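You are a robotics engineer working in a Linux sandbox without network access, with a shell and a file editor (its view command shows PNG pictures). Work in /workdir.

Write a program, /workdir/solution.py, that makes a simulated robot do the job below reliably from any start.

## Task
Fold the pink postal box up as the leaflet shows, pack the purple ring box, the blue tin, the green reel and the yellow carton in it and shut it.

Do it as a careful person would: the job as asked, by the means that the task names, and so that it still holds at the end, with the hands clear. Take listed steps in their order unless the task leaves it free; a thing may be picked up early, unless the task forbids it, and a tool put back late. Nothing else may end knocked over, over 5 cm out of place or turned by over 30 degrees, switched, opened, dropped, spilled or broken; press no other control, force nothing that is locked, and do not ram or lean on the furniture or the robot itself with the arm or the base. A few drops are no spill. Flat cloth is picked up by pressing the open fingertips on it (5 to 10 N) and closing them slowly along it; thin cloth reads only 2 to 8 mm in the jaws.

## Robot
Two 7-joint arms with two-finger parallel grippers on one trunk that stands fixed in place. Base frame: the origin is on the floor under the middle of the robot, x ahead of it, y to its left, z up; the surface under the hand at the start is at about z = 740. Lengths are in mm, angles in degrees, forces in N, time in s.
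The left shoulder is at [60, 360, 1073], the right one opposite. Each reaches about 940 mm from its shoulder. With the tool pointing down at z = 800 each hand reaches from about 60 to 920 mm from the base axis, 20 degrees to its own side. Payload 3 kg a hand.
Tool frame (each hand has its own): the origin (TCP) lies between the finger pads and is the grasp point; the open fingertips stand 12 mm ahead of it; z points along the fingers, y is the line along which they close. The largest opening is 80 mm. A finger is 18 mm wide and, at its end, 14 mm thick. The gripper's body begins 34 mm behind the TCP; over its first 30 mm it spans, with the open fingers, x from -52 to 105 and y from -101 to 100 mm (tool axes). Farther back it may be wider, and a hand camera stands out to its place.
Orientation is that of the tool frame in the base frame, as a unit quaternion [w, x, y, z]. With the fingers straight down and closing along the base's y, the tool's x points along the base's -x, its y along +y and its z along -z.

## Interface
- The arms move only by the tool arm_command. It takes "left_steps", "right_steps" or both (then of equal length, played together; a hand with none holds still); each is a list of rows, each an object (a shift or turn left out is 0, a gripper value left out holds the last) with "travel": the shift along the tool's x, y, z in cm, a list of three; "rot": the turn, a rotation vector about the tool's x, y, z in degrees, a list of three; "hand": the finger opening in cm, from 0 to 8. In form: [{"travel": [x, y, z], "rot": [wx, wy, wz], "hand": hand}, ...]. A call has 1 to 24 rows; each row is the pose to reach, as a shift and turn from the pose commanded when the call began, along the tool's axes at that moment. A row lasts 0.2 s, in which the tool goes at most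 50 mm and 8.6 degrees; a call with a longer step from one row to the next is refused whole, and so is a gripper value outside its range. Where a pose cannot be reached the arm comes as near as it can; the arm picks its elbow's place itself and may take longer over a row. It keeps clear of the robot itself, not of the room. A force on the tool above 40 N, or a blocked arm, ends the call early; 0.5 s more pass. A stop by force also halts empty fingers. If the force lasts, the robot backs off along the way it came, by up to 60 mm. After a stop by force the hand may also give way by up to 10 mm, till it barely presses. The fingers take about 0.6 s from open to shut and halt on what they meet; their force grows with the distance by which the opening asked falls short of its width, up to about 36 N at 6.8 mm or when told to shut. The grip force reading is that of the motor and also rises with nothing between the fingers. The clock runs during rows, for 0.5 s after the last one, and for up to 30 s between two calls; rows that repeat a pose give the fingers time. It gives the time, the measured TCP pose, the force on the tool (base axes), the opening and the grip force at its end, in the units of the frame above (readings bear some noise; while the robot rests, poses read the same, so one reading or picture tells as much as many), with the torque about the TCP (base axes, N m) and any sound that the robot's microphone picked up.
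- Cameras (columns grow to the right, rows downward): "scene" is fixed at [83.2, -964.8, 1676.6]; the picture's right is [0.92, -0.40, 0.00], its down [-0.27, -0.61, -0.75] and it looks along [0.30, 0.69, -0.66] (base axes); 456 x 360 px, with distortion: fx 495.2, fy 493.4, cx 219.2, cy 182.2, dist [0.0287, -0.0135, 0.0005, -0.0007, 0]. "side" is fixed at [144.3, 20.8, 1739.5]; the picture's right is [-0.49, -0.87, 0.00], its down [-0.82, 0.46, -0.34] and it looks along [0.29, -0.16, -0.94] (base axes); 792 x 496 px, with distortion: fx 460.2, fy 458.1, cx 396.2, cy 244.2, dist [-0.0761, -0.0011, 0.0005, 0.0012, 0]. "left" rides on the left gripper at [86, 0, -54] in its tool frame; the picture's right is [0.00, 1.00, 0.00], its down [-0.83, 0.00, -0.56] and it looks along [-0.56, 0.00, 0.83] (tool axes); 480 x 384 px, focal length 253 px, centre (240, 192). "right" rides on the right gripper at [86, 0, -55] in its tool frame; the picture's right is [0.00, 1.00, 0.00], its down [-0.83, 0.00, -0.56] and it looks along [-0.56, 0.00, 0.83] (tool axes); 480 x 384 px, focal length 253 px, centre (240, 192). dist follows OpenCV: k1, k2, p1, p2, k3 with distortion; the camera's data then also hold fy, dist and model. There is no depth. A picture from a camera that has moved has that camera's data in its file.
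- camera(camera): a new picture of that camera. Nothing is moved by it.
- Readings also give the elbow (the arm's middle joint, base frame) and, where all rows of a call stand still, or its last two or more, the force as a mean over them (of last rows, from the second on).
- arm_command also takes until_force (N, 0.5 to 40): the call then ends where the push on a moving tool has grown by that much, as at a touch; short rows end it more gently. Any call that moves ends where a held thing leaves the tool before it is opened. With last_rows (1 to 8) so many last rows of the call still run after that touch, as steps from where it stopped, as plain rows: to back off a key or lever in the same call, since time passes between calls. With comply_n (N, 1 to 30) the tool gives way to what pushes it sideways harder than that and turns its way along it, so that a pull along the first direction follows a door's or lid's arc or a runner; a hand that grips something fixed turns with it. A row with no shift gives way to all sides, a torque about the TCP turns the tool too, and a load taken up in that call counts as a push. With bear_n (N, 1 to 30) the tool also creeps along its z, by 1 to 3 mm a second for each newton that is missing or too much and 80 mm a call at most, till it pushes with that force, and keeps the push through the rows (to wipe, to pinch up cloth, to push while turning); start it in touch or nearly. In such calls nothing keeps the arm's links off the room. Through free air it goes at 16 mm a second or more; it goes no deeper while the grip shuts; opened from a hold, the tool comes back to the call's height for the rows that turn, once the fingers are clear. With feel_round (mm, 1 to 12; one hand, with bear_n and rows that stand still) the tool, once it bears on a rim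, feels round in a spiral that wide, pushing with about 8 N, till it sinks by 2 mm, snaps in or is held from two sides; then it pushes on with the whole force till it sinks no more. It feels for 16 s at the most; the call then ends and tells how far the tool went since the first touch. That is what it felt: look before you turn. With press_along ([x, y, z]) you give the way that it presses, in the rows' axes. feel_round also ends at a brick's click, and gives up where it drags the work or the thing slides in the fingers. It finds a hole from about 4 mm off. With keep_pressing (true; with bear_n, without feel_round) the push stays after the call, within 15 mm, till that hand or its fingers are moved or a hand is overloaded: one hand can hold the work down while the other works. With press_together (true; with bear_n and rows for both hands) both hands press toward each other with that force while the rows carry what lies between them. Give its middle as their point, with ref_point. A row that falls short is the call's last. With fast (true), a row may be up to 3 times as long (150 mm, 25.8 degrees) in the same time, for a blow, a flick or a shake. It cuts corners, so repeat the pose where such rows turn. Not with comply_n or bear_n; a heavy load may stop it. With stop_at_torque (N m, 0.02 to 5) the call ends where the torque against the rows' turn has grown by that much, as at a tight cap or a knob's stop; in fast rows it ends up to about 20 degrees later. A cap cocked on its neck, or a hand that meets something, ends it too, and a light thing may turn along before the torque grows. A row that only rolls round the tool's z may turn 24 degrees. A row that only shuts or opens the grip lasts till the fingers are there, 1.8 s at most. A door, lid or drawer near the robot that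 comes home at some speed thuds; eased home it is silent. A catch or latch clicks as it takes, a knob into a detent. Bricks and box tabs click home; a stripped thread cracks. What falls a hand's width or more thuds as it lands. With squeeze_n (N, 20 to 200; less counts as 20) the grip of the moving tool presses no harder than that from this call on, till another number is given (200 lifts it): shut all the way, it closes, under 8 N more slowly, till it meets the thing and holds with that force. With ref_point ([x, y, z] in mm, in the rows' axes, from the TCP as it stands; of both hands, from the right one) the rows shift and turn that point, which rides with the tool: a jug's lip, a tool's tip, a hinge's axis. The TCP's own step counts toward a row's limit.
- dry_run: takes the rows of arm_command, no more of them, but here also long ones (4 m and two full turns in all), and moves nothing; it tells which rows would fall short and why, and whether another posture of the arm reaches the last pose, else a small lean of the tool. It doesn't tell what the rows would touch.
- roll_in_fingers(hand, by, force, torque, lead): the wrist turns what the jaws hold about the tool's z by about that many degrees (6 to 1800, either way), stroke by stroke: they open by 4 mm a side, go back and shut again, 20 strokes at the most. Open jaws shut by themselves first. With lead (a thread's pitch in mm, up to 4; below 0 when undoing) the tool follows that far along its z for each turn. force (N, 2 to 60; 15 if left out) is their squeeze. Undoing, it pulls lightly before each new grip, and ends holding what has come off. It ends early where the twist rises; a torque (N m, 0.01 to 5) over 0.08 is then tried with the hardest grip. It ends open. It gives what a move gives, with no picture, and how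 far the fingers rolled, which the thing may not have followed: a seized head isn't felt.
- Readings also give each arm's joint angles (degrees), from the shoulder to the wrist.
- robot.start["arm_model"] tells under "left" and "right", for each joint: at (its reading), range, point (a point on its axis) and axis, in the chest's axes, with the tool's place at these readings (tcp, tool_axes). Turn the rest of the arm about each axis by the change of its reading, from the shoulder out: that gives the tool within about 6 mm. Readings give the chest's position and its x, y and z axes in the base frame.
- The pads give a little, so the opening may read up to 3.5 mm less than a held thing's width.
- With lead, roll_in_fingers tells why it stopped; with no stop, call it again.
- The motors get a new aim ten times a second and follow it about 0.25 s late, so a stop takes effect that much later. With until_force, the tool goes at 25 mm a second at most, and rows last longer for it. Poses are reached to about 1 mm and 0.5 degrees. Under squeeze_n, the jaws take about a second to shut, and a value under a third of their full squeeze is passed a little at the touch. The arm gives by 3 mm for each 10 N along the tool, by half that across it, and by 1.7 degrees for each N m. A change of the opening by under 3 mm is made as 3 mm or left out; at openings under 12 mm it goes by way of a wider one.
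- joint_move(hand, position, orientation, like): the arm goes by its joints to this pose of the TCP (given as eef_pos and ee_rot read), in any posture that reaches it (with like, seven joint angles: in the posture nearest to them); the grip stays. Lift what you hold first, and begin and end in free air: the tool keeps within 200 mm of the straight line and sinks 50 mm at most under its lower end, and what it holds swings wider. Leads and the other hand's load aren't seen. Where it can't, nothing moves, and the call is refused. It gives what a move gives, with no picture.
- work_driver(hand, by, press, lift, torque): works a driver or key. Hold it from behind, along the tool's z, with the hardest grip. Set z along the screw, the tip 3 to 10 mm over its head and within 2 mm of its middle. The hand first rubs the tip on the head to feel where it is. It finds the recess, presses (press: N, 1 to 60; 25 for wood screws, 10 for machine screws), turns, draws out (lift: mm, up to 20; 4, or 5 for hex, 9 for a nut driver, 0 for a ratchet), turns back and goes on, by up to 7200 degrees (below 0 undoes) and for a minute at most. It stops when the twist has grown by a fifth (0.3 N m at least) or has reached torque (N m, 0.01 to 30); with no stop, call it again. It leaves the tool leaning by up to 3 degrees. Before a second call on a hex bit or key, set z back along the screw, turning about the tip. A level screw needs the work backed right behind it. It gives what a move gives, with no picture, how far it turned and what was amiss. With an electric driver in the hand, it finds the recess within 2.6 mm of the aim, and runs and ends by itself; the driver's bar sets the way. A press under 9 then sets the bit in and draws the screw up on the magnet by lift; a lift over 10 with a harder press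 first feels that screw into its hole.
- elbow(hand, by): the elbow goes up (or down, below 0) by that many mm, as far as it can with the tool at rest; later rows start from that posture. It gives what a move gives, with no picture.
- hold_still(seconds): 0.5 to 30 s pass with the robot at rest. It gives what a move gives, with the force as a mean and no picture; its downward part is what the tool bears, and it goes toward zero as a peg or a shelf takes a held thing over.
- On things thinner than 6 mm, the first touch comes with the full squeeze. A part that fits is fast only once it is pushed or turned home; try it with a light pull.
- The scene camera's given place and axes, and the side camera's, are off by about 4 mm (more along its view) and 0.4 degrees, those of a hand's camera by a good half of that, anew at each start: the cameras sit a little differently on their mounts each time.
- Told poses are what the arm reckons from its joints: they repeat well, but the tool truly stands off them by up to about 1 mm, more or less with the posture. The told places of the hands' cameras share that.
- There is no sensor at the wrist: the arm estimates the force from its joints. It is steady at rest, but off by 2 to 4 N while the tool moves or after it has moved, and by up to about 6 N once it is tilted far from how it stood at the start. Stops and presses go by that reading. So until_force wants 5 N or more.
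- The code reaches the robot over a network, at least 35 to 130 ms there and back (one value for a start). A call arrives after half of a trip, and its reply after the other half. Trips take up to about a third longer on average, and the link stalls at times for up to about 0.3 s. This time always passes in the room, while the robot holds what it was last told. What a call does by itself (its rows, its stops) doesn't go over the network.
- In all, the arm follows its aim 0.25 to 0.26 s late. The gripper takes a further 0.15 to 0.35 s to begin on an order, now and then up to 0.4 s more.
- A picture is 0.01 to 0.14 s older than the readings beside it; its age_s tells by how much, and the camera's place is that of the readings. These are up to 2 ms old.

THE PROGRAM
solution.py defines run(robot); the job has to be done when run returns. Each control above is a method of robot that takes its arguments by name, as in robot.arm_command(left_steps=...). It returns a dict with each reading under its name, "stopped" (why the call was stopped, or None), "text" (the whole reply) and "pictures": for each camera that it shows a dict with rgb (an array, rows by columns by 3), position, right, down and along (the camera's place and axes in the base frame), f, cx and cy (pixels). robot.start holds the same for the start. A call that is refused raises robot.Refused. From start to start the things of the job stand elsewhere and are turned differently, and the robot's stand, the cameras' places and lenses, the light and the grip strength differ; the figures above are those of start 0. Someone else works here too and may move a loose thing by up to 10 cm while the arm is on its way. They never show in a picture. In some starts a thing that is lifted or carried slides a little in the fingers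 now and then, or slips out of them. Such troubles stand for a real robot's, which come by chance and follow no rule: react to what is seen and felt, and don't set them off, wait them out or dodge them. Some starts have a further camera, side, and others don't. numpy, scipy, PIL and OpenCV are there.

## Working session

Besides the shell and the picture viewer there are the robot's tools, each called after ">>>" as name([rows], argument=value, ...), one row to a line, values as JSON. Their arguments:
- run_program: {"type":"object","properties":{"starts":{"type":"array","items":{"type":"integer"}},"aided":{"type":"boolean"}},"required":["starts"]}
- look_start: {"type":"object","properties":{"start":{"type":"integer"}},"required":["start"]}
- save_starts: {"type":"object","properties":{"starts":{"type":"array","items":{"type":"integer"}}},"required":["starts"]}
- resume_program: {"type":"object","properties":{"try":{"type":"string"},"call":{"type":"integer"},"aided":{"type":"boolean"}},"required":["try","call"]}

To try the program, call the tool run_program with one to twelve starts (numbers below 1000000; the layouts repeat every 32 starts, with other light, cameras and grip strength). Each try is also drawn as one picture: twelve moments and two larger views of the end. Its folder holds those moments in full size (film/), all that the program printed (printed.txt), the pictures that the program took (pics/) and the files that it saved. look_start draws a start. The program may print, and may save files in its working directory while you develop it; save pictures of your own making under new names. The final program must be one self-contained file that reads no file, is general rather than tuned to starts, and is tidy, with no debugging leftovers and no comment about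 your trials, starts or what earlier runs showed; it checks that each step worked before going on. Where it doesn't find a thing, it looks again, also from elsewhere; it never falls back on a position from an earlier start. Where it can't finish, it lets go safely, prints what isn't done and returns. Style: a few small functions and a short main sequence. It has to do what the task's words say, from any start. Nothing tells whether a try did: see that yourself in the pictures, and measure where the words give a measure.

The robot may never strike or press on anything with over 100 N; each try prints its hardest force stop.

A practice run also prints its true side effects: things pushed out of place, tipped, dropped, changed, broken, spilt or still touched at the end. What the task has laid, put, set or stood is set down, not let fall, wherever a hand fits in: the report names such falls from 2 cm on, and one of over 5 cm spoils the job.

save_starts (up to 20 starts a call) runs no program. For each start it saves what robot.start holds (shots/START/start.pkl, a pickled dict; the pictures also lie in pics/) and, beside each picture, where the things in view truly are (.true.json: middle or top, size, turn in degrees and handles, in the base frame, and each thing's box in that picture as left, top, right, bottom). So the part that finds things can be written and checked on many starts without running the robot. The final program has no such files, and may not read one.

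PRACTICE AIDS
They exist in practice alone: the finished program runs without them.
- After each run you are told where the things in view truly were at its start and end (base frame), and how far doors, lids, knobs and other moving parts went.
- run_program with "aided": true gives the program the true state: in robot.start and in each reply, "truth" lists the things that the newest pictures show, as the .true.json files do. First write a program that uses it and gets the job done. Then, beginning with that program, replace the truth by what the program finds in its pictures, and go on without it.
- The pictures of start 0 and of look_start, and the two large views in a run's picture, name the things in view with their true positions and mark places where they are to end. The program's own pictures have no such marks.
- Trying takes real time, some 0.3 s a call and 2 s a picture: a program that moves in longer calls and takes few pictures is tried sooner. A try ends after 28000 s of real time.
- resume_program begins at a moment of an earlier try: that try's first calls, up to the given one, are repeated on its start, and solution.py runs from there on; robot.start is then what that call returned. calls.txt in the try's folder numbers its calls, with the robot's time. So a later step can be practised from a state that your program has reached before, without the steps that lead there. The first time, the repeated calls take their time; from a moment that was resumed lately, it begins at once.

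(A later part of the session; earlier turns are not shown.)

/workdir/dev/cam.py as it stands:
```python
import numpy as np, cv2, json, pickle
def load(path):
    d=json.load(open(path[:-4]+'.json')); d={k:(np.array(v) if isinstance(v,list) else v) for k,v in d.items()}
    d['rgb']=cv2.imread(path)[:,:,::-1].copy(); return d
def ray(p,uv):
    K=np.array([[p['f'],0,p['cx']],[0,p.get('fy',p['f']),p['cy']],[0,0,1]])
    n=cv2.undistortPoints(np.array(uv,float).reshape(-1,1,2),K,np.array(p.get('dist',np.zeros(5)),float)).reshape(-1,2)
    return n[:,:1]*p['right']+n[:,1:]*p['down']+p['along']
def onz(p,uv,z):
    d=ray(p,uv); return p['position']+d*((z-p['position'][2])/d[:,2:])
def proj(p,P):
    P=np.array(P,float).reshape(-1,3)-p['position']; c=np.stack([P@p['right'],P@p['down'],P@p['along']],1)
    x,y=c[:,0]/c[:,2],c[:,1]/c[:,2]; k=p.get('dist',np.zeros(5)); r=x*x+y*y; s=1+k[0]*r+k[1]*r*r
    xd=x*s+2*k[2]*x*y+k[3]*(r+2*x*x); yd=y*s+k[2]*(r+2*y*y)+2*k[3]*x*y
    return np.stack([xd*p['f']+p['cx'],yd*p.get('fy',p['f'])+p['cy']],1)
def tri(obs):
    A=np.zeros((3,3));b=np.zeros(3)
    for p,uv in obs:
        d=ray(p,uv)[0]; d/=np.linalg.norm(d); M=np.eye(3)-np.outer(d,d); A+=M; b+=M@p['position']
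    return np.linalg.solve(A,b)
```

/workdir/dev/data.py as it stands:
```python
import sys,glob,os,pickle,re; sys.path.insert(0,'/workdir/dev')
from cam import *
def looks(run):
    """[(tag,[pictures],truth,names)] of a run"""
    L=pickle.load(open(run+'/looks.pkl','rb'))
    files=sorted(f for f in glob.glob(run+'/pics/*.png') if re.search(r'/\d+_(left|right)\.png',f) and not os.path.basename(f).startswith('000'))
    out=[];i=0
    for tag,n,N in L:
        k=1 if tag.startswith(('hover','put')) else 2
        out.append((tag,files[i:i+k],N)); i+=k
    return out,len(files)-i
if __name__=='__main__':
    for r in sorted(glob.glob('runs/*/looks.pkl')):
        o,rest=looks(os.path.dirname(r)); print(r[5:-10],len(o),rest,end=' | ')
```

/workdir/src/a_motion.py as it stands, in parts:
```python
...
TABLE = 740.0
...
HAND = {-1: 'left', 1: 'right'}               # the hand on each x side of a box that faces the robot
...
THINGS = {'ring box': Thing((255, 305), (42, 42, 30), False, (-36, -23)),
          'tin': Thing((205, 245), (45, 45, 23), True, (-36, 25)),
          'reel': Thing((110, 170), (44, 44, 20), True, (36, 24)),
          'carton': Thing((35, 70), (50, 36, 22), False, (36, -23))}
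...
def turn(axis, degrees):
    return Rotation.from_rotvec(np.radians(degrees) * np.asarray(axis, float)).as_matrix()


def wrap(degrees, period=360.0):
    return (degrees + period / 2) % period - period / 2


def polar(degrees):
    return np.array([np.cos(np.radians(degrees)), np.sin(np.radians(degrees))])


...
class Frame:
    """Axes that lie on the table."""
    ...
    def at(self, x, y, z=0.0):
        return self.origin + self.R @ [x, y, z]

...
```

View /tmp/m.png

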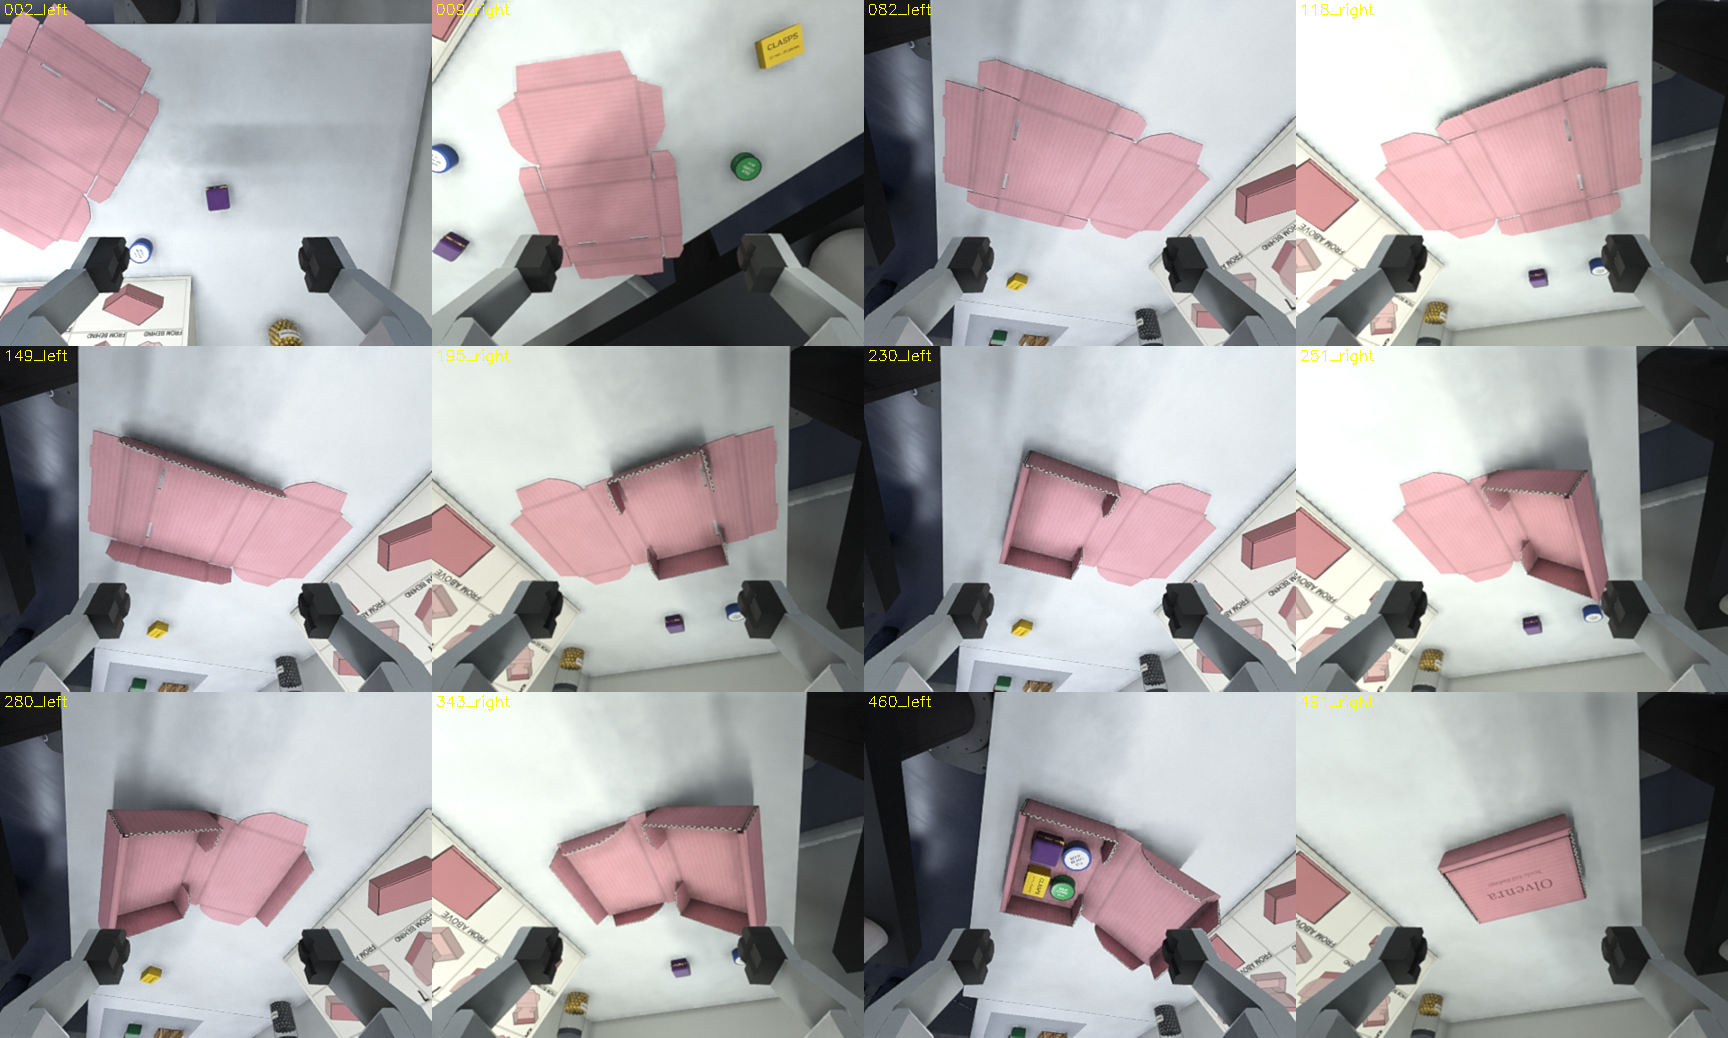

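```bash
cd /workdir && cat > src/b_sight.py <<'E'


# ---------------------------------------------------------------- seeing

def mirrored(half):
    return half + [(-x, y) for x, y in half[::-1]]


def blank_panels():
    """Each panel of the flat blank: its parent, a point on its hinge, the way it extends from there, its outline."""
    panels = {
        'base': (None, (0, 66.5), -Y, mirrored([(96.5, -66.5), (96.5, 66.5)])),
        'back': (None, (0, 66.5), Y, mirrored([(95, 66.5), (95, 109.5)])),
        'lid': ('back', (0, 109.5), Y, mirrored([(92, 109.5), (92, 233)])),
        'flap': ('lid', (0, 233), Y, mirrored([(86, 233), (76, 268)])),
        'front': ('base', (0, -66.5), -Y, mirrored([(95, -110), (95, -66.5)])),
        'top': ('front', (0, -110), -Y, mirrored([(93.5, -116.5), (93.5, -110)])),
        'inner': ('top', (0, -116.5), -Y, mirrored([(38, -158), (38, -161), (70, -161), (70, -158), (91, -158), (93.5, -116.5)]))}
    for s, name in HAND.items():
        for part, (parent, (x, y), way, outline) in {
                'side': ('base', (96.5, 0), s * X, [(96.5, -63.5), (139.5, -63.5), (139.5, 63.5), (96.5, 63.5)]),
                'front ear': (name + ' side', (0, -63.5), -Y, [(99, -63.5), (99, -119), (130, -119), (138, -110), (138, -63.5)]),
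                'back ear': (name + ' side', (0, 63.5), Y, [(99, 63.5), (138, 63.5), (138, 103), (130, 112), (99, 112)]),
                'wing': ('lid', (92, 0), s * X, [(92, 115), (112, 125), (128, 152), (128, 215), (92, 226)])}.items():
            panels[f'{name} {part}'] = parent, (s * x, y), way, [(s * x, y) for x, y in outline]
    return {name: Panel(parent, np.array([*hinge, 0]), np.cross(way, Z), np.c_[outline, np.zeros(len(outline))])
            for name, (parent, hinge, way, outline) in panels.items()}


Panel = namedtuple('Panel', 'parent hinge axis outline')
PANELS = blank_panels()
FLAT = dict.fromkeys(PANELS, 0.0)
OWN_FINGERS = [np.array([(s * x + 240, y) for x, y in ((92, 257), (150, 257), (240, 335), (240, 384), (150, 384), (92, 325))])
               for s in (-1, 1)]
CELL = 2.0                                    # size of a cell of the table map
MAP = np.stack(np.meshgrid(np.arange(150, 1050, CELL), np.arange(-650, 650, CELL), TABLE), -1)[:, :, 0]


def frame_of(box):
    return Frame(box['x'], box['y'], box['yaw'])


def faces(box, eye):
    """For each panel of a box (place, yaw and hinge angles), the outline of the face that an eye sees."""
    frame = frame_of(box)
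    poses, outlines = {None: (frame.R, frame.at(0, 0, 1.5))}, []
    for name, panel in PANELS.items():
        R, p = poses[panel.parent]
        folded = R @ turn(panel.axis, box[name])
        poses[name] = R, p = folded, p + (R - folded) @ panel.hinge
        outlines.append(panel.outline @ R.T + p + 1.5 * R[:, 2] * np.sign((eye - p) @ R[:, 2]))
    return outlines


class View:
    """A hand camera's picture. The mount holds how far the camera is shifted and turned from its told place."""

    def __init__(self, picture, mount):
        self.told = np.array(picture['position']), np.array([picture[k] for k in ('right', 'down', 'along')])
        self.mount, self.f, self.centre = mount, picture['f'], (picture['cx'], picture['cy'])
        rgb = np.asarray(picture['rgb'], np.float32)
        pale = (rgb.min(2) > 0.8 * rgb.max(2)) & (rgb.min(2) > 90) & (rgb.max(2) < 250)
        self.rgb = rgb / np.median(rgb[pale], 0) if pale.any() else rgb / 255
        self.pink = self.rgb[..., 0] - self.rgb[..., 1]
        self.clear = cv2.fillPoly(np.ones(rgb.shape[:2], np.float32), OWN_FINGERS, 0)
        self.hue, self.saturation, self.value = cv2.split(cv2.cvtColor(cv2.blur(self.rgb, (2, 2)), cv2.COLOR_RGB2HSV))

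    @property
    def eye(self):
        return self.told[0] + self.mount[:3] @ self.told[1]

    def project(self, points):
        local = (points - self.eye) @ (turn(self.mount[3:], 1) @ self.told[1]).T
        return local[..., :2] / np.maximum(local[..., 2:], 1) * self.f + self.centre

    def sample(self, image, pixels):
        return cv2.remap(image.astype(np.float32), pixels.astype(np.float32), None, cv2.INTER_LINEAR)

    def on_table(self, image):
        return self.sample(image * self.clear, self.project(MAP))

    def shade(self, box):
        """The box's outline as this camera sees it against the table, in cells of the map."""
        eye = self.eye
        return [((eye + (face - eye) * (TABLE - eye[2]) / np.minimum(face[:, 2:] - eye[2], -1)) - MAP[0, 0])[:, :2] / CELL
                for face in faces(box, eye)]


def filled(outlines, shape, origin=(0, 0)):
    mask = np.zeros(shape, np.float32)
    for outline in outlines:
        cv2.fillPoly(mask, [np.round((outline - origin) * 8).astype(np.int32)], 1, shift=3)
    return mask


def card_map(view, far):
    """The table map: 1 where card shows, -1 where none does, 0 where it is hidden or lies beyond far."""
    card = (view.saturation > 0.1) & (abs(wrap(view.hue - 350)) < 35) & (view.value > 0.15)
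    return view.on_table(2.0 * card - 1) * (MAP[..., 0] < far)


def locate(views, maps, box, spins):
    """The place and yaw at which the box covers the most card and the least else."""
    options = []
    for spin in spins:
        trial = {**box, 'yaw': box['yaw'] + spin}
        origin = (frame_of(trial).origin - MAP[0, 0])[:2] / CELL - 170
        score = sum(cv2.filter2D(card, -1, filled(view.shade(trial), (341, 341), origin), borderType=cv2.BORDER_CONSTANT)
                    for view, card in zip(views, maps))
        x, y, _ = MAP.reshape(-1, 3)[score.argmax()]
        options.append((score.max(), {**trial, 'x': x, 'y': y}))
    return max(options, key=lambda option: option[0])[1]


def cover(views, maps, box):
    return sum((card * filled(view.shade(box), card.shape)).sum() for view, card in zip(views, maps))


def rim_points(view, box, reach):
    """Points on the box's outer outline, and where the card's edge really shows next to each of them."""
    outlines = [view.project(face) for face in faces(box, view.eye)]
    body, rows, first = filled(outlines, view.pink.shape), [], 0
    for outline in outlines:
        outside = -np.sign(cv2.contourArea(outline.astype(np.float32), True))
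        for i, (a, b) in enumerate(zip(outline, np.roll(outline, -1, 0))):
            length = np.linalg.norm(b - a)
            rows += [(first + i, first + (i + 1) % len(outline), k, *(a + k * (b - a)), *(outside * (b - a)[::-1] * (-1, 1) / length))
                     for k in np.arange(2, min(length, 900) - 1.9, 3) / length]
        first += len(outline)
    rows = np.array(rows)
    steps = np.arange(-reach - 2, reach + 2.1, 0.5)
    across = rows[:, None, 3:5] + steps[:, None] * rows[:, None, 5:]
    on_rim = (view.sample(view.clear, across).min(1) > 0.99) & (view.sample(body, across)[:, (steps > 1.9) & (steps < 4.1)].max(1) < 0.01)
    rows, profile = rows[on_rim], view.sample(view.pink, across)[on_rim]
    inner, outer = profile[:, :-8] + profile[:, 2:-6], profile[:, 8:] + profile[:, 6:-2]
    best, each = (inner - 2 * abs(outer)).argmax(1)[:, None], np.arange(len(rows))[:, None]
    window = profile[each, best + np.arange(9)]
    fall = np.maximum(window[:, :-1] - window[:, 1:], 0) ** 2
    offset = (fall * (steps[best + np.arange(8)] + 0.25)).sum(1) / (fall.sum(1) + 1e-9)
    found = ((inner - 2 * abs(outer))[each, best][:, 0] > 0.08)
    rows[:, 3:5] += offset[:, None] * rows[:, 5:]
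    return rows[found], len(rows)


def rim_errors(view, box, rows):
    corners, k = view.project(np.vstack(faces(box, view.eye))), rows[:, 2:3]
    points = corners[rows[:, 0].astype(int)] * (1 - k) + corners[rows[:, 1].astype(int)] * k
    return ((points - rows[:, 3:5]) * rows[:, 5:]).sum(1)


def refine(views, box, leeway, mounts=()):
    """Fits the box's outline to the card's edges; also returns the share of the outline that lies on them."""
    start = values = np.r_[[box[key] for key in leeway], np.zeros(6 * len(mounts))]
    spread = np.r_[list(leeway.values()), [2.5, 2.5, 2.5, 0.25, 0.25, 0.25] * len(mounts)]

    def state(values):
        for mount, part in zip(mounts, values[len(leeway):].reshape(-1, 6)):
            mount[:] = part
        return {**box, **dict(zip(leeway, values))}

    for reach in (9, 6, 4, 3, 3):
        rims = [rim_points(view, state(values), reach) for view in views]
        errors = lambda v: np.concatenate([rim_errors(view, state(v), rows) for view, (rows, _) in zip(views, rims)])
        error = errors(values)
        slope = np.array([(errors(values + step) - error) / 0.01 for step in 0.01 * np.eye(len(values))])
        change = np.zeros(len(values))
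        for _ in range(5):
            weighted = slope / (1 + ((error + change @ slope) / (reach / 4)) ** 2)
            change = -np.linalg.solve(weighted @ slope.T + np.diag(spread ** -2.0), weighted @ error + (values - start) / spread ** 2)
        values = values + change
    return state(values), (abs(error + change @ slope) < 1.5).sum() / max(sum(count for _, count in rims), 200)
E
cat > dev/v.py <<'E'
import sys,time; sys.path.insert(0,'/workdir/dev')
from data import *
exec(''.join(open('/workdir/src/%s.py'%n).read() for n in ('a_motion','b_sight')))
np.set_printoptions(suppress=True,linewidth=200,precision=2)
EDGE={0:300,22:400,13:450,16:350,18:400,11:300,27:400,21:300,9:450,2:400,7:350}
def draw(view,box,scale=2):
    im=cv2.resize((np.clip(view.rgb*0.8,0,1)*255).astype(np.uint8)[:,:,::-1],None,fx=scale,fy=scale,interpolation=cv2.INTER_CUBIC)
    for f in faces(box,view.eye): cv2.polylines(im,[np.round(((view.project(f)+.5)*scale-.5)*8).astype(np.int32)],True,(0,120,0),1,cv2.LINE_AA,3)
    return im
def calib(run):
    o,_=looks(run); M={h:np.zeros(6) for h in HAND.values()}; edge=EDGE[int(run.split('start')[1])%32]
    V=[View(load(f),M[f[:-4].split('_')[-1]]) for t,fs,_ in o if t in('survey','survey2','start') for f in fs]
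    maps=[card_map(v,edge+460) for v in V]
    box=locate(V[:2],maps[:2],dict(FLAT,x=550,y=0,yaw=0),range(0,360,6))
    box,_=refine(V,box,dict(x=20,y=20,yaw=10)); box,q=refine(V,box,dict(x=20,y=20,yaw=10),list(M.values()))
    return o,M,V,box,q,edge
E
python - <<'E'
exec(open('/workdir/dev/v.py').read())
acc=0;wt=0
G=np.stack(np.meshgrid(np.arange(-160,160,.25),np.arange(-180,290,.25),3),-1)[:,:,0]
for run in ['080_start0','080_start13','080_start21','080_start27','064_start16']:
    t=time.time(); o,M,V,box,q,edge=calib('runs/'+run); N=[n for t_,_,n in o if t_=='start'][0]
    print(run,'%.1f %.1f %.1f'%(box['x'],box['y'],box['yaw']),N['box']['centre'],N['box']['yaw'],'q %.2f'%q,M,'%.1fs'%(time.time()-t))
    f=frame_of(box)
    for v in V:
        px=v.project(G@f.R.T+f.origin); w=v.sample(v.clear,px)/np.linalg.norm(G@f.R.T+f.origin-v.eye,axis=2)**4
        acc=acc+v.sample(v.rgb,px)*w[...,None]; wt=wt+w
im=(np.clip(acc/wt[...,None]*.8,0,1)*255).astype(np.uint8)[:,:,::-1].copy(); np.save('/tmp/avg.npy',acc/wt[...,None])
for p in PANELS.values(): cv2.polylines(im,[np.round((p.outline[:,:2]+(160,180))*4).astype(np.int32)],True,(0,120,0),1)
cv2.imwrite('/tmp/avg.png',np.rot90(im[:,560:]))
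E
```

```text
080_start0 535.3 3.9 148.4 [536.0, 4.0, 741.0] 148.0 q 0.96 {'left': array([ 1.2 ,  0.76, -3.47,  0.  , -0.17,  0.15]), 'right': array([ 0.99, -1.93, -1.02, -0.12, -0.  ,  0.07])} 2.7s
080_start13 706.1 -174.3 49.1 [707.0, -173.0, 741.0] 49.0 q 0.96 {'left': array([ 2.88,  1.16, -4.37, -0.27,  0.16, -0.15]), 'right': array([ 1.16,  0.03, -1.97,  0.14,  0.04, -0.24])} 2.6s
080_start21 452.1 -53.3 237.0 [452.0, -53.0, 741.0] -123.0 q 0.95 {'left': array([ 0.8 , -1.54, -2.31,  0.26, -0.1 , -0.07]), 'right': array([ 2.21,  2.32,  0.27,  0.22,  0.58, -0.35])} 2.5s
080_start27 583.7 134.1 259.2 [584.0, 134.0, 741.0] -101.0 q 0.95 {'left': array([-2.7 , -2.79, -4.07,  0.14, -0.18, -0.03]), 'right': array([ 2.26, -2.89,  2.35,  0.19,  0.23,  0.17])} 2.4s
064_start16 536.3 -144.8 265.7 [537.0, -146.0, 741.0] -94.0 q 0.95 {'left': array([-2.23,  1.18, -3.32,  0.31, -0.3 ,  0.01]), 'right': array([ 1.51, -0.81,  5.06,  0.34,  0.21, -0.26])} 2.5s
```

View /tmp/avg.png

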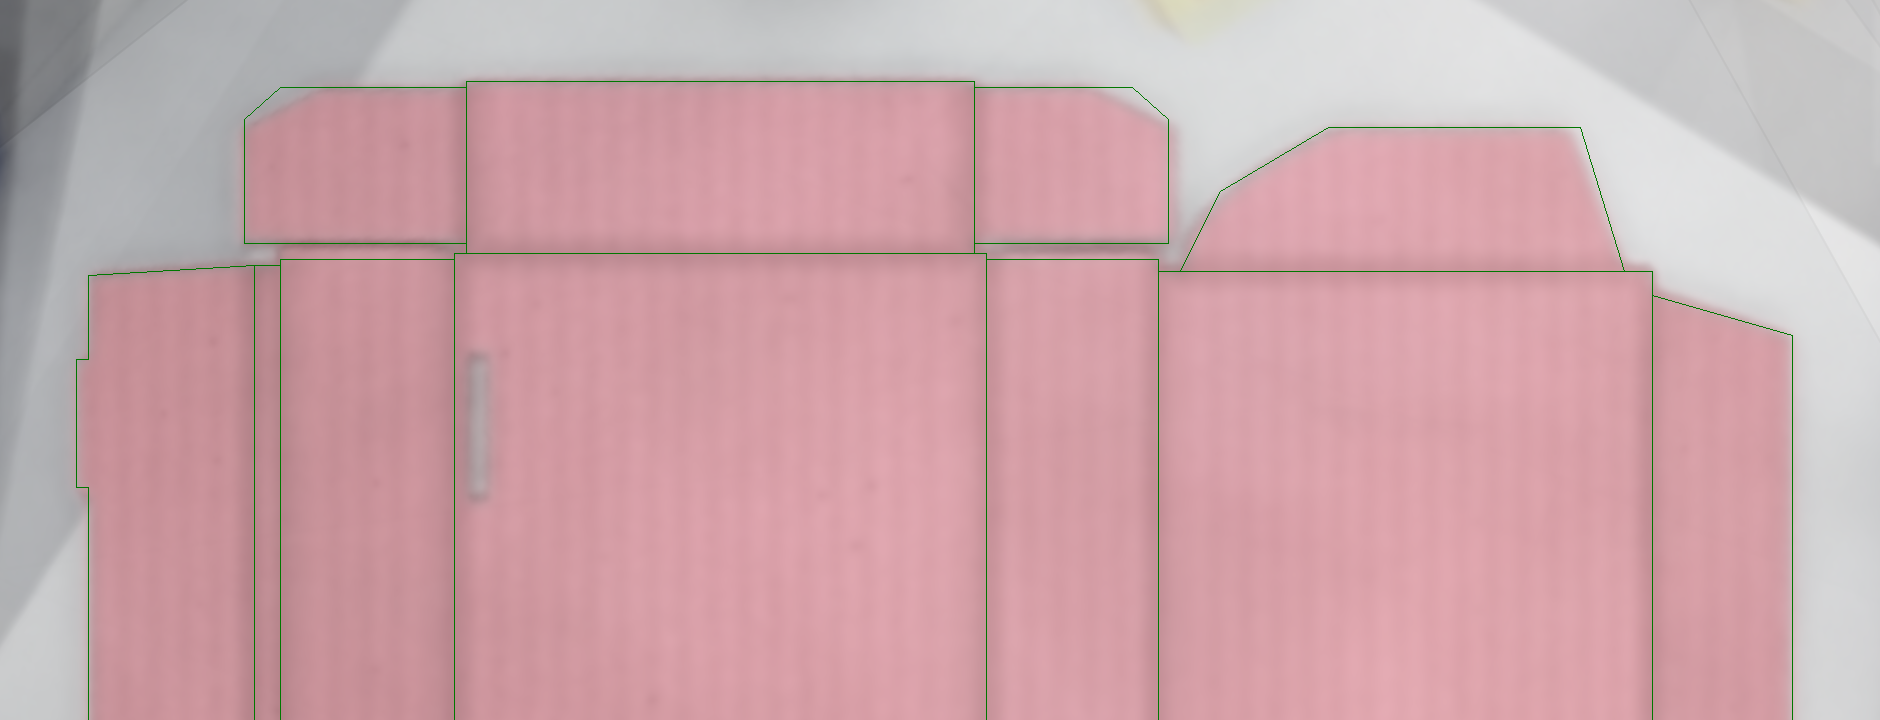

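```bash
cd /workdir && sed -i 's/(130, -119), (138, -110)/(130, -119), (138, -100)/; s/(138, 103), (130, 112), (99, 112)/(138, 95), (130, 113.5), (99, 113.5)/' src/b_sight.py && cat > dev/outline.py <<'E'
exec(open('/workdir/dev/v.py').read())
from collections import defaultdict
D=defaultdict(list); names=[(n,i) for n,p in PANELS.items() for i in range(len(p.outline))]; C=np.vstack([p.outline for p in PANELS.values()])
for run in ['080_start0','080_start13','080_start21','080_start27','064_start16']:
    o,M,V,box,q,edge=calib('runs/'+run); N=[n for t_,_,n in o if t_=='start'][0]
    print(run,'%.1f %.1f %.1f'%(box['x'],box['y'],box['yaw']),N['box']['centre'],N['box']['yaw'],'q %.2f'%q,M)
    f=frame_of(box)
    for v in V:
        rows,_=rim_points(v,box,3); R=turn(v.mount[3:],1)@v.told[1]
        d=np.c_[(rows[:,3:5]-v.centre)/v.f,np.ones(len(rows))]@R; P=((v.eye+d*((743-v.eye[2])/d[:,2:]))-f.origin)@f.R
        for r,p in zip(rows,P):
            a,b=C[int(r[0])],C[int(r[1])]; t=(b-a)/np.linalg.norm(b-a); n=np.array([t[1],-t[0],0])
            if n@((a+b)/2-PANELS[names[int(r[0])][0]].outline.mean(0))<0: n=-n
            A,B=sorted([(abs(a[0]),a[1]),(abs(b[0]),b[1])]); s=r[2] if A==(abs(a[0]),a[1]) else 1-r[2]
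            D[(names[int(r[0])][0].replace('left ','').replace('right ',''),A,B)].append((s,(p-a)@n))
for k,v in D.items():
    v=np.array(v)
    if len(v)>25: print(k[0],np.array(k[1]),np.array(k[2]),len(v),'%.1f %.1f  sd %.1f'%(np.median(v[v[:,0]<=.5,1]),np.median(v[v[:,0]>=.5,1]) if (v[:,0]>=.5).any() else 0,v[:,1].std()))
E
python dev/outline.py
```

```text
080_start0 535.3 4.0 148.4 [536.0, 4.0, 741.0] 148.0 q 0.99 {'left': array([ 1.09,  0.81, -3.58, -0.  , -0.19,  0.15]), 'right': array([ 0.99, -2.01, -1.  , -0.11, -0.  ,  0.09])}
080_start13 706.1 -174.4 49.1 [707.0, -173.0, 741.0] 49.0 q 0.99 {'left': array([ 2.82,  1.27, -4.37, -0.28,  0.15, -0.15]), 'right': array([ 1.56,  0.31, -2.09,  0.11,  0.08, -0.26])}
080_start21 452.0 -53.2 236.9 [452.0, -53.0, 741.0] -123.0 q 0.98 {'left': array([ 0.76, -1.38, -2.38,  0.25, -0.09, -0.09]), 'right': array([ 1.34,  1.83,  0.43,  0.27,  0.48, -0.35])}
080_start27 583.7 134.1 259.2 [584.0, 134.0, 741.0] -101.0 q 0.98 {'left': array([-2.52, -2.67, -4.15,  0.13, -0.16, -0.03]), 'right': array([ 2.11, -2.78,  2.35,  0.18,  0.21,  0.18])}
064_start16 536.2 -144.7 265.7 [537.0, -146.0, 741.0] -94.0 q 0.98 {'left': array([-1.89,  1.13, -3.41,  0.31, -0.25,  0.02]), 'right': array([ 1.02, -0.44,  4.96,  0.3 ,  0.14, -0.25])}
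inner [  38. -161.] [  70. -161.] 317 -0.2 -0.2  sd 0.6
inner [  70. -158.] [  91. -158.] 185 -0.2 -0.3  sd 0.6
inner [  91. -158.] [  93.5 -116.5] 409 0.2 0.4  sd 0.6
inner [  38. -158.] [  38. -158.] 405 -0.2 -0.1  sd 0.5
side [139.5 -63.5] [139.5  63.5] 1292 0.2 0.2  sd 0.6
back ear [138.   63.5] [138.  95.] 292 -0.1 -0.1  sd 0.6
back ear [130.  113.5] [138.  95.] 174 -1.5 -1.1  sd 0.8
back ear [ 99.  113.5] [130.  113.5] 228 0.3 0.1  sd 0.7
wing [ 92. 115.] [112. 125.] 60 -0.0 -0.1  sd 0.7
wing [112. 125.] [128. 152.] 282 -1.2 -0.9  sd 0.7
front ear [  99. -119.] [ 130. -119.] 293 0.5 0.5  sd 0.6
front ear [ 130. -119.] [ 138. -100.] 182 -1.4 -0.9  sd 0.8
front ear [ 138. -100.] [138.  -63.5] 353 -0.2 -0.3  sd 0.6
wing [128. 152.] [128. 215.] 603 -0.6 -0.6  sd 0.5
wing [ 92. 226.] [128. 215.] 339 -0.1 -1.5  sd 1.0
lid [ 92.  109.5] [ 92. 233.] 47 1.4 1.3  sd 0.8
lid [ 92. 233.] [ 92. 233.] 30 1.1 0.9  sd 0.7
flap [ 76. 268.] [ 86. 233.] 340 0.2 1.1  sd 0.7
flap [ 76. 268.] [ 76. 268.] 771 -0.0 -0.1  sd 0.5
```

```bash
cd /workdir && python - <<'E'
s=open('src/b_sight.py').read()
s=s.replace("[(99, -63.5), (99, -119), (130, -119), (138, -100), (138, -63.5)]","[(99, -63.5), (99, -119.5), (128.5, -119.5), (138, -99), (138, -63.5)]")
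s=s.replace("(138, 95), (130, 113.5), (99, 113.5)","(138, 93.5), (128.5, 113.5), (99, 113.5)")
s=s.replace("[(92, 115), (112, 125), (128, 152), (128, 215), (92, 226)]","[(92, 115), (111, 125.5), (127.5, 153), (127.5, 213), (92, 226.5)]")
s=s.replace("mirrored([(92, 109.5), (92, 233)])","mirrored([(93, 109.5), (93, 233)])").replace("[(86, 233), (76, 268)]","[(87.5, 233), (76, 268)]")
s+='''

def fit_box(views, box, far, spins):
    """The box that best explains the pictures, starting from the one expected, and how well it does."""
    maps, expected = [card_map(view, far) for view in views], box
    for _ in range(2):
        box = locate(views, maps, box, spins)
        box, spins = refine(views, box, {'x': 9, 'y': 9, 'yaw': 9})[0], (0,)
        for name in PANELS:
            box = max(({**box, name: angle} for angle in (box[name], expected[name], *range(0, 121, 8))),
                      key=lambda trial: cover(views, maps, trial) - 2 * abs(trial[name] - expected[name]))
    return refine(views, box, {'x': 9, 'y': 9, 'yaw': 9, **dict.fromkeys(PANELS, 3)})
'''
open('src/b_sight.py','w').write(s)
E
cat >> dev/v.py <<'E'
TN={'back':'back wall','lid':'lid','flap':'lid flap','front':'front wall','top':'wall top','inner':'inner wall','left wing':'left lid wing','right wing':'right lid wing'}
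def truth_box(N,prev):
    b=dict(prev); tilt=N['box']['tilt'] if 'box' in N else prev['base']
    for k in PANELS:
        n=TN.get(k,k)
        if n in N and 'now' in N[n]: b[k]=N[n]['now']-(tilt if k=='back' else 0)
    b['base']=tilt
    P=[];Q=[]
    for n,q in (('box',(0,0)),('left side',(-96.5,0)),('right side',(96.5,0)),('front wall',(0,-66.5)),('back wall',(0,66.5))):
        if n in N: P.append(N[n].get('pivot',N[n]['centre'])); Q.append(q)
    if len(P)>1:
        P=np.array(P)[:,:2];Q=np.array(Q,float); Q[:,1]=66.5+(Q[:,1]-66.5)*np.cos(np.radians(tilt)); p=P-P.mean(0); q=Q-Q.mean(0)
        b['yaw']=np.degrees(np.arctan2((q[:,0]*p[:,1]-q[:,1]*p[:,0]).sum(),(p*q).sum())); b['x'],b['y']=P.mean(0)-turn(Z,b['yaw'])[:2,:2]@Q.mean(0)
    return b
SH=lambda k:''.join(w[0] for w in k.split()) if ' ' in k else k
def diff(b,t,tol=3): return 'd %.1f %.1f %.1f '%(b['x']-t['x'],b['y']-t['y'],wrap(b['yaw']-t['yaw']))+' '.join('%s %d/%d'%(SH(k),round(b[k]),round(t[k])) for k in PANELS if abs(b[k]-t[k])>tol)
def expect(tag,b,cnt):
    b=dict(b); h=('left','right')[cnt.get(tag,0)%2]; cnt[tag]=cnt.get(tag,0)+1
    b.update({'lift side':{h+' side':22},'side':{h+' side':78},'ears':{h+' front ear':88,h+' back ear':88},'front':{'front':90,'top':85,'inner':95,'left side':89,'right side':89},
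      'back':{'base':35},'lift flap':{'flap':22},'flap':{'flap':65},'lift wing':{h+' wing':17},'wing':{h+' wing':94},'stood':{'base':0,'back':35},'turned':{'yaw':0},'shut':{'back':88,'lid':93,'flap':85}}.get(tag,{}))
    return b
E
cat > dev/tv.py <<'E'
exec(open('/workdir/dev/v.py').read())
for run in sys.argv[1:]:
    o,M,V,box,q,edge=calib('runs/'+run); cnt={}; tb=box; print(run)
    for tag,fs,N in o:
        if len(fs)<2 or tag.startswith('surv'): continue
        t=time.time(); V=[View(load(f),M[f[:-4].split('_')[-1]]) for f in fs]; tb=truth_box(N,tb)
        box,q=fit_box(V,expect(tag,box,cnt),edge+460,range(-90,91,6) if tag=='slid' else (-6,0,6))
        print('%-10s'%tag,os.path.basename(fs[0])[:3],'q %.2f'%q,diff(box,tb),'%.0fs'%(time.time()-t))
E
python dev/tv.py 080_start21 > /tmp/a.txt & python dev/tv.py 080_start27 > /tmp/b.txt; wait; cat /tmp/a.txt /tmp/b.txt
```

```text
080_start21
start      012 q 1.00 d -0.0 -0.2 -0.4  1s
parked     062 q 1.00 d -0.0 -0.3 -0.4 front -4/0 top 4/0 inner 4/0 1s
slid       071 q 1.00 d 0.1 -0.2 -0.2 top 3/0 2s
slid       082 q 1.00 d 0.0 0.1 -0.4  2s
lift side  100 q 1.00 d -0.3 -0.0 -0.3  1s
lift side  117 q 1.00 d -0.1 -0.0 -0.3  1s
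side       133 q 1.00 d -0.0 0.1 -0.3  1s
side       149 q 1.00 d -0.2 -0.2 -0.3  1s
ears       171 q 0.97 d -0.2 0.0 -0.3  1s
ears       194 q 0.94 d -0.5 -0.1 -0.4  1s
square     200 q 0.95 d -0.3 -0.0 -0.2  1s
front      230 q 0.99 d -0.7 -0.1 -0.5  1s
back       250 q 1.00 d -0.9 0.3 -0.5 front 112/89 1s
lift flap  266 q 1.00 d -0.3 0.5 -0.4 flap 23/0 front 111/89 rfe 85/90 1s
flap       280 q 1.00 d -0.4 0.6 -0.4 lid 3/0 flap 65/0 front 111/89 rfe 85/90 1s
lift wing  296 q 1.00 d -0.4 0.6 -0.2 flap 65/0 front 110/89 rfe 84/90 1s
lift wing  310 q 0.99 d -0.7 0.6 -0.4 flap 65/0 front 110/89 1s
wing       326 q 0.99 d -0.6 0.4 -0.5 flap 65/0 front 110/89 1s
wing       342 q 0.98 d -0.7 0.6 -0.4 flap 66/0 front 110/89 rw 96/22 1s
stood      361 q 0.88 d -5.9 -0.1 -0.4 back 30/0 lid 5/0 flap 55/0 front 110/89 lfe 87/90 lbe 79/89 rbe 79/88 1s
ring box   386 q 0.88 d -6.1 0.0 -0.4 back 29/0 lid 6/0 flap 54/0 front 110/89 lbe 78/89 rbe 78/88 1s
tin        411 q 0.84 d -5.5 -0.2 -0.1 back 28/0 lid 8/0 flap 27/0 front 110/89 lfe 87/90 lbe 78/89 lw 98/95 rbe 78/88 1s
reel       438 q 0.85 d -5.8 -0.0 -0.4 back 28/0 lid 9/0 flap 30/0 front 111/89 lfe 86/90 lbe 78/89 rfe 86/90 rbe 80/88 1s
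carton     460 q 0.86 d -5.9 -0.0 -0.4 back 28/0 lid 9/0 flap 34/0 front 111/89 lfe 86/90 lbe 78/89 rbe 79/88 1s
turned     473 q 0.88 d 1.9 -0.1 -0.1 back 29/0 lid 8/0 flap 63/66 ls 86/90 lfe 84/90 lbe 78/89 rs 93/89 rfe 86/90 rbe 80/88 rw 98/94 1s
shut       490 q 0.93 d -0.5 -0.9 -0.4 front 93/89 lfe 85/90 lbe 83/89 lw 97/94 rs 93/89 rw 98/94 1s
080_start27
start      012 q 1.00 d -0.6 0.1 -0.0  1s
parked     048 q 1.00 d -0.4 -0.2 -0.1 lid 3/0 1s
slid       057 q 1.00 d -1.3 -0.3 0.0 lid 3/0 2s
slid       064 q 1.00 d -0.5 0.1 0.1 back -3/0 lid 4/0 2s
lift side  076 q 1.00 d -0.3 0.2 -0.1 back -3/0 lid 4/0 1s
lift side  092 q 1.00 d -0.3 0.3 -0.1 back -3/0 lid 4/0 1s
side       104 q 1.00 d -0.7 0.0 0.1 back -3/0 lid 4/0 1s
side       116 q 1.00 d -0.6 0.2 0.2 back -4/0 lid 5/0 1s
ears       137 q 0.96 d -0.7 0.4 0.0 back -4/0 lid 5/0 1s
ears       158 q 0.94 d -0.7 0.0 0.2 back -4/0 lid 5/0 1s
square     164 q 0.95 d -0.9 0.5 0.1 back -3/0 lid 4/0 1s
front      198 q 0.95 d -1.0 0.3 -0.1 back -3/0 lid 4/0 top 48/39 inner 61/67 1s
back       214 q 0.98 d -0.8 0.3 0.1 lid 4/0 top 47/39 inner 60/67 rs 73/78 1s
lift flap  228 q 0.95 d -1.6 0.4 -0.1 lid 4/0 flap 15/0 top 47/39 inner 60/67 rs 73/78 1s
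flap       244 q 0.95 d -1.8 0.2 0.0 back -3/0 lid 4/0 flap 59/0 top 47/39 inner 60/67 rs 74/78 1s
lift wing  264 q 0.95 d -1.8 0.3 -0.3 lid 4/0 flap 60/0 top 47/39 inner 60/67 lw 17/0 rs 73/78 1s
lift wing  276 q 0.94 d -1.4 -0.3 0.2 back -3/0 lid 4/0 flap 60/0 top 48/39 inner 60/67 lw 16/0 rs 74/78 1s
wing       289 q 0.95 d -1.5 -0.0 0.1 lid 3/0 flap 60/0 top 48/39 inner 60/67 rs 74/78 1s
wing       301 q 0.95 d -2.1 0.1 -0.0 flap 61/0 top 48/39 inner 60/67 rs 75/78 1s
stood      316 q 0.90 d -1.6 0.3 0.1 back 32/0 flap 63/0 top 46/39 inner 59/66 1s
ring box   341 q 0.93 d -2.1 0.4 0.1 back 31/0 flap 61/0 top 49/39 inner 59/66 1s
tin        362 q 0.93 d -1.9 0.6 0.1 back 32/0 flap 61/0 top 47/39 inner 59/66 1s
reel       381 q 0.93 d -1.8 0.4 0.1 back 31/0 flap 61/0 top 49/39 inner 59/66 1s
carton     397 q 0.94 d -1.5 0.5 0.1 back 31/0 flap 61/0 top 46/39 inner 60/66 1s
turned     408 q 0.91 d 0.5 -0.2 0.0 back 29/0 lid 3/0 lw 88/92 rw 97/94 1s
```

```bash
cd /workdir && python - <<'E'
exec(open('/workdir/dev/v.py').read())
o,M,V,box,q,edge=calib('runs/080_start21'); tb=box; ims=[]
for tag,fs,N in o:
    if len(fs)<2 or tag.startswith('surv'): continue
    tb=truth_box(N,tb)
    if tag in('back','stood'):
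        if tag=='stood': tb.update(back=33,flap=65,lid=0,**{'right wing':94})
        for f in fs:
            v=View(load(f),M[f[:-4].split('_')[-1]]); im=draw(v,tb,3); ims.append(im[300:900,(100 if 'left' in f else 440):][:,:900])
cv2.imwrite('/tmp/m.png',np.vstack([np.hstack(ims[:2]),np.hstack(ims[2:])]))
E
```

```text
(no output)
```

View /tmp/m.png

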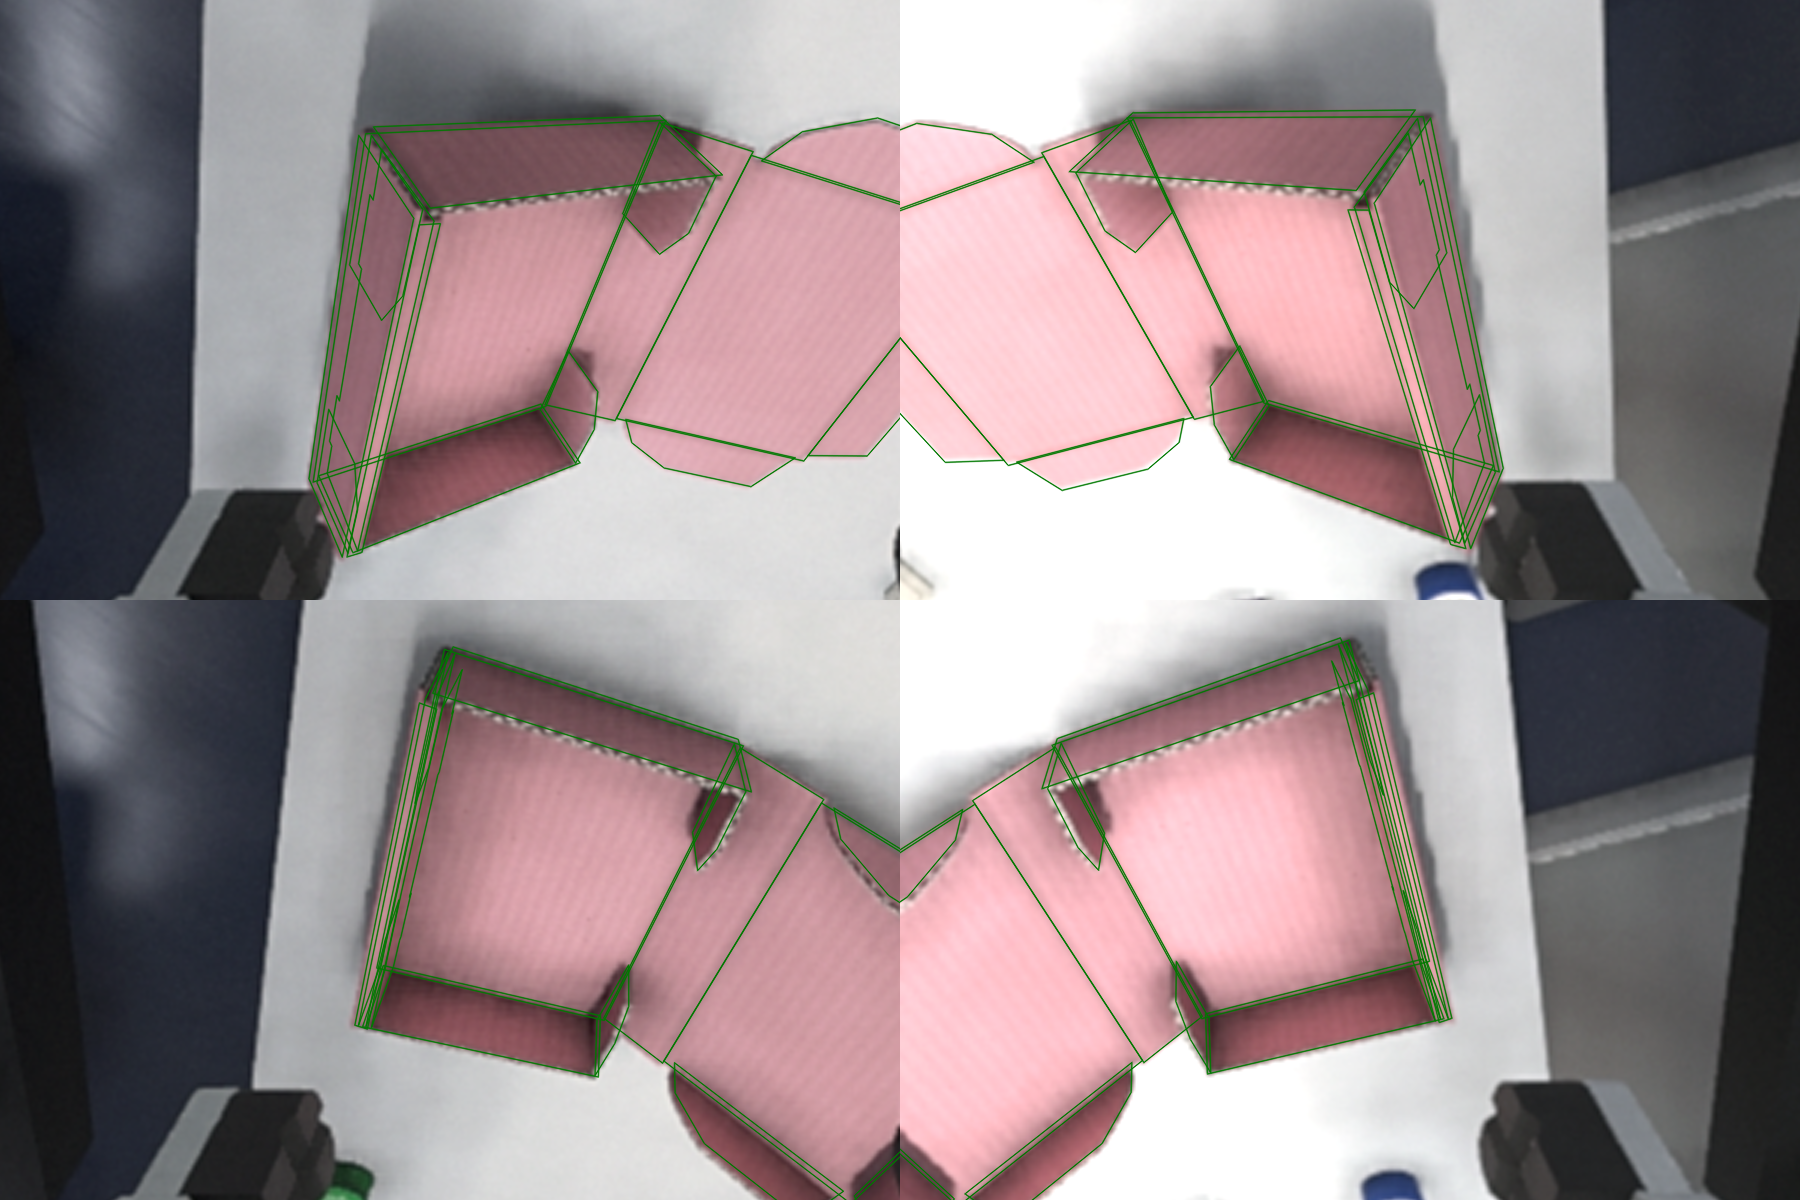

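```bash
cd /workdir && python - <<'E'
exec(open('/workdir/dev/v.py').read())
import json
LONG={'ring box':'purple ring box','tin':'blue tin','reel':'green reel','carton':'yellow carton'}
def corners(name,x,y,yaw):
    t=THINGS[name]; l,w,h=t.size
    ring=[polar(a)*l/2 for a in range(0,360,15)] if t.round else [(sx*l/2,sy*w/2) for sx in(-1,1) for sy in(-1,1)]
    f=Frame(x,y,yaw); return np.array([f.at(*p,z) for p in ring for z in (0,h)])
S={n:[] for n in LONG}; crops=[]; PK=[]
for s in range(32):
    st=pickle.load(open(f'shots/{s}/start.pkl','rb'))
    for h in ('left','right'):
        fs=glob.glob(f'shots/{s}/pics/*{h}.true.json'); tr=json.load(open(fs[0])); tr=tr if isinstance(tr,list) else tr.get('things',tr)
        v=View(st['pictures'][h],np.zeros(6))
        for t in tr:
            for n,l in LONG.items():
                if t['name']==l:
                    px=v.project(corners(n,*t['centre'][:2],t['yaw'])); m=cv2.fillConvexPoly(np.zeros((384,480),np.uint8),cv2.convexHull(px.astype(np.int32)),1)
                    m=cv2.erode(m,np.ones((5,5)))*(v.clear>0)>0
                    if m.sum()>150:
                        k=m&(v.saturation>.2)
                        if k.sum()>30: S[n].append(np.r_[np.percentile(v.hue[k],[10,50,90]),np.percentile(v.saturation[k],[10,50]),np.percentile(v.value[k],[10,50]),k.sum()/m.sum()])
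                        c=px.mean(0).astype(int); 
                        if 30<c[0]<450 and 30<c[1]<354 and len([1 for q in crops if q[0]==n])<14: crops.append((n,st['pictures'][h]['rgb'][c[1]-30:c[1]+30,c[0]-30:c[0]+30]))
for n,a in S.items(): a=np.array(a); print(n,len(a)); print(np.percentile(a,[5,50,95],axis=0))
rows=[np.hstack(([c for k,c in crops if k==n]+[np.zeros((60,60,3),np.uint8)]*14)[:14]) for n in LONG]
cv2.imwrite('/tmp/m.png',cv2.resize(np.vstack(rows)[:,:,::-1],None,fx=2,fy=2))
E
```

```text
ring box 34
[[267.12 271.59 273.06   0.24   0.33   0.28   0.37   0.8 ]
 [270.45 273.57 276.4    0.3    0.48   0.42   0.58   0.9 ]
 [274.   275.28 301.33   0.45   0.53   0.52   0.66   0.98]]
tin 35
[[221.96 223.38 224.48   0.23   0.33   0.4    0.53   0.21]
 [223.64 224.74 226.69   0.29   0.49   0.51   0.65   0.37]
 [225.21 226.6  228.78   0.37   0.6    0.7    0.93   0.64]]
reel 31
[[125.54 130.63 132.95   0.21   0.27   0.3    0.39   0.55]
 [128.65 132.92 136.94   0.27   0.46   0.37   0.79   0.93]
 [134.27 136.93 148.23   0.35   0.52   0.59   0.99   1.  ]]
carton 32
[[44.72 46.53 47.12  0.55  0.66  0.55  0.87  0.91]
 [46.07 47.32 47.85  0.64  0.71  0.65  1.08  1.  ]
 [49.18 51.47 53.45  0.68  0.75  0.89  1.25  1.  ]]
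```

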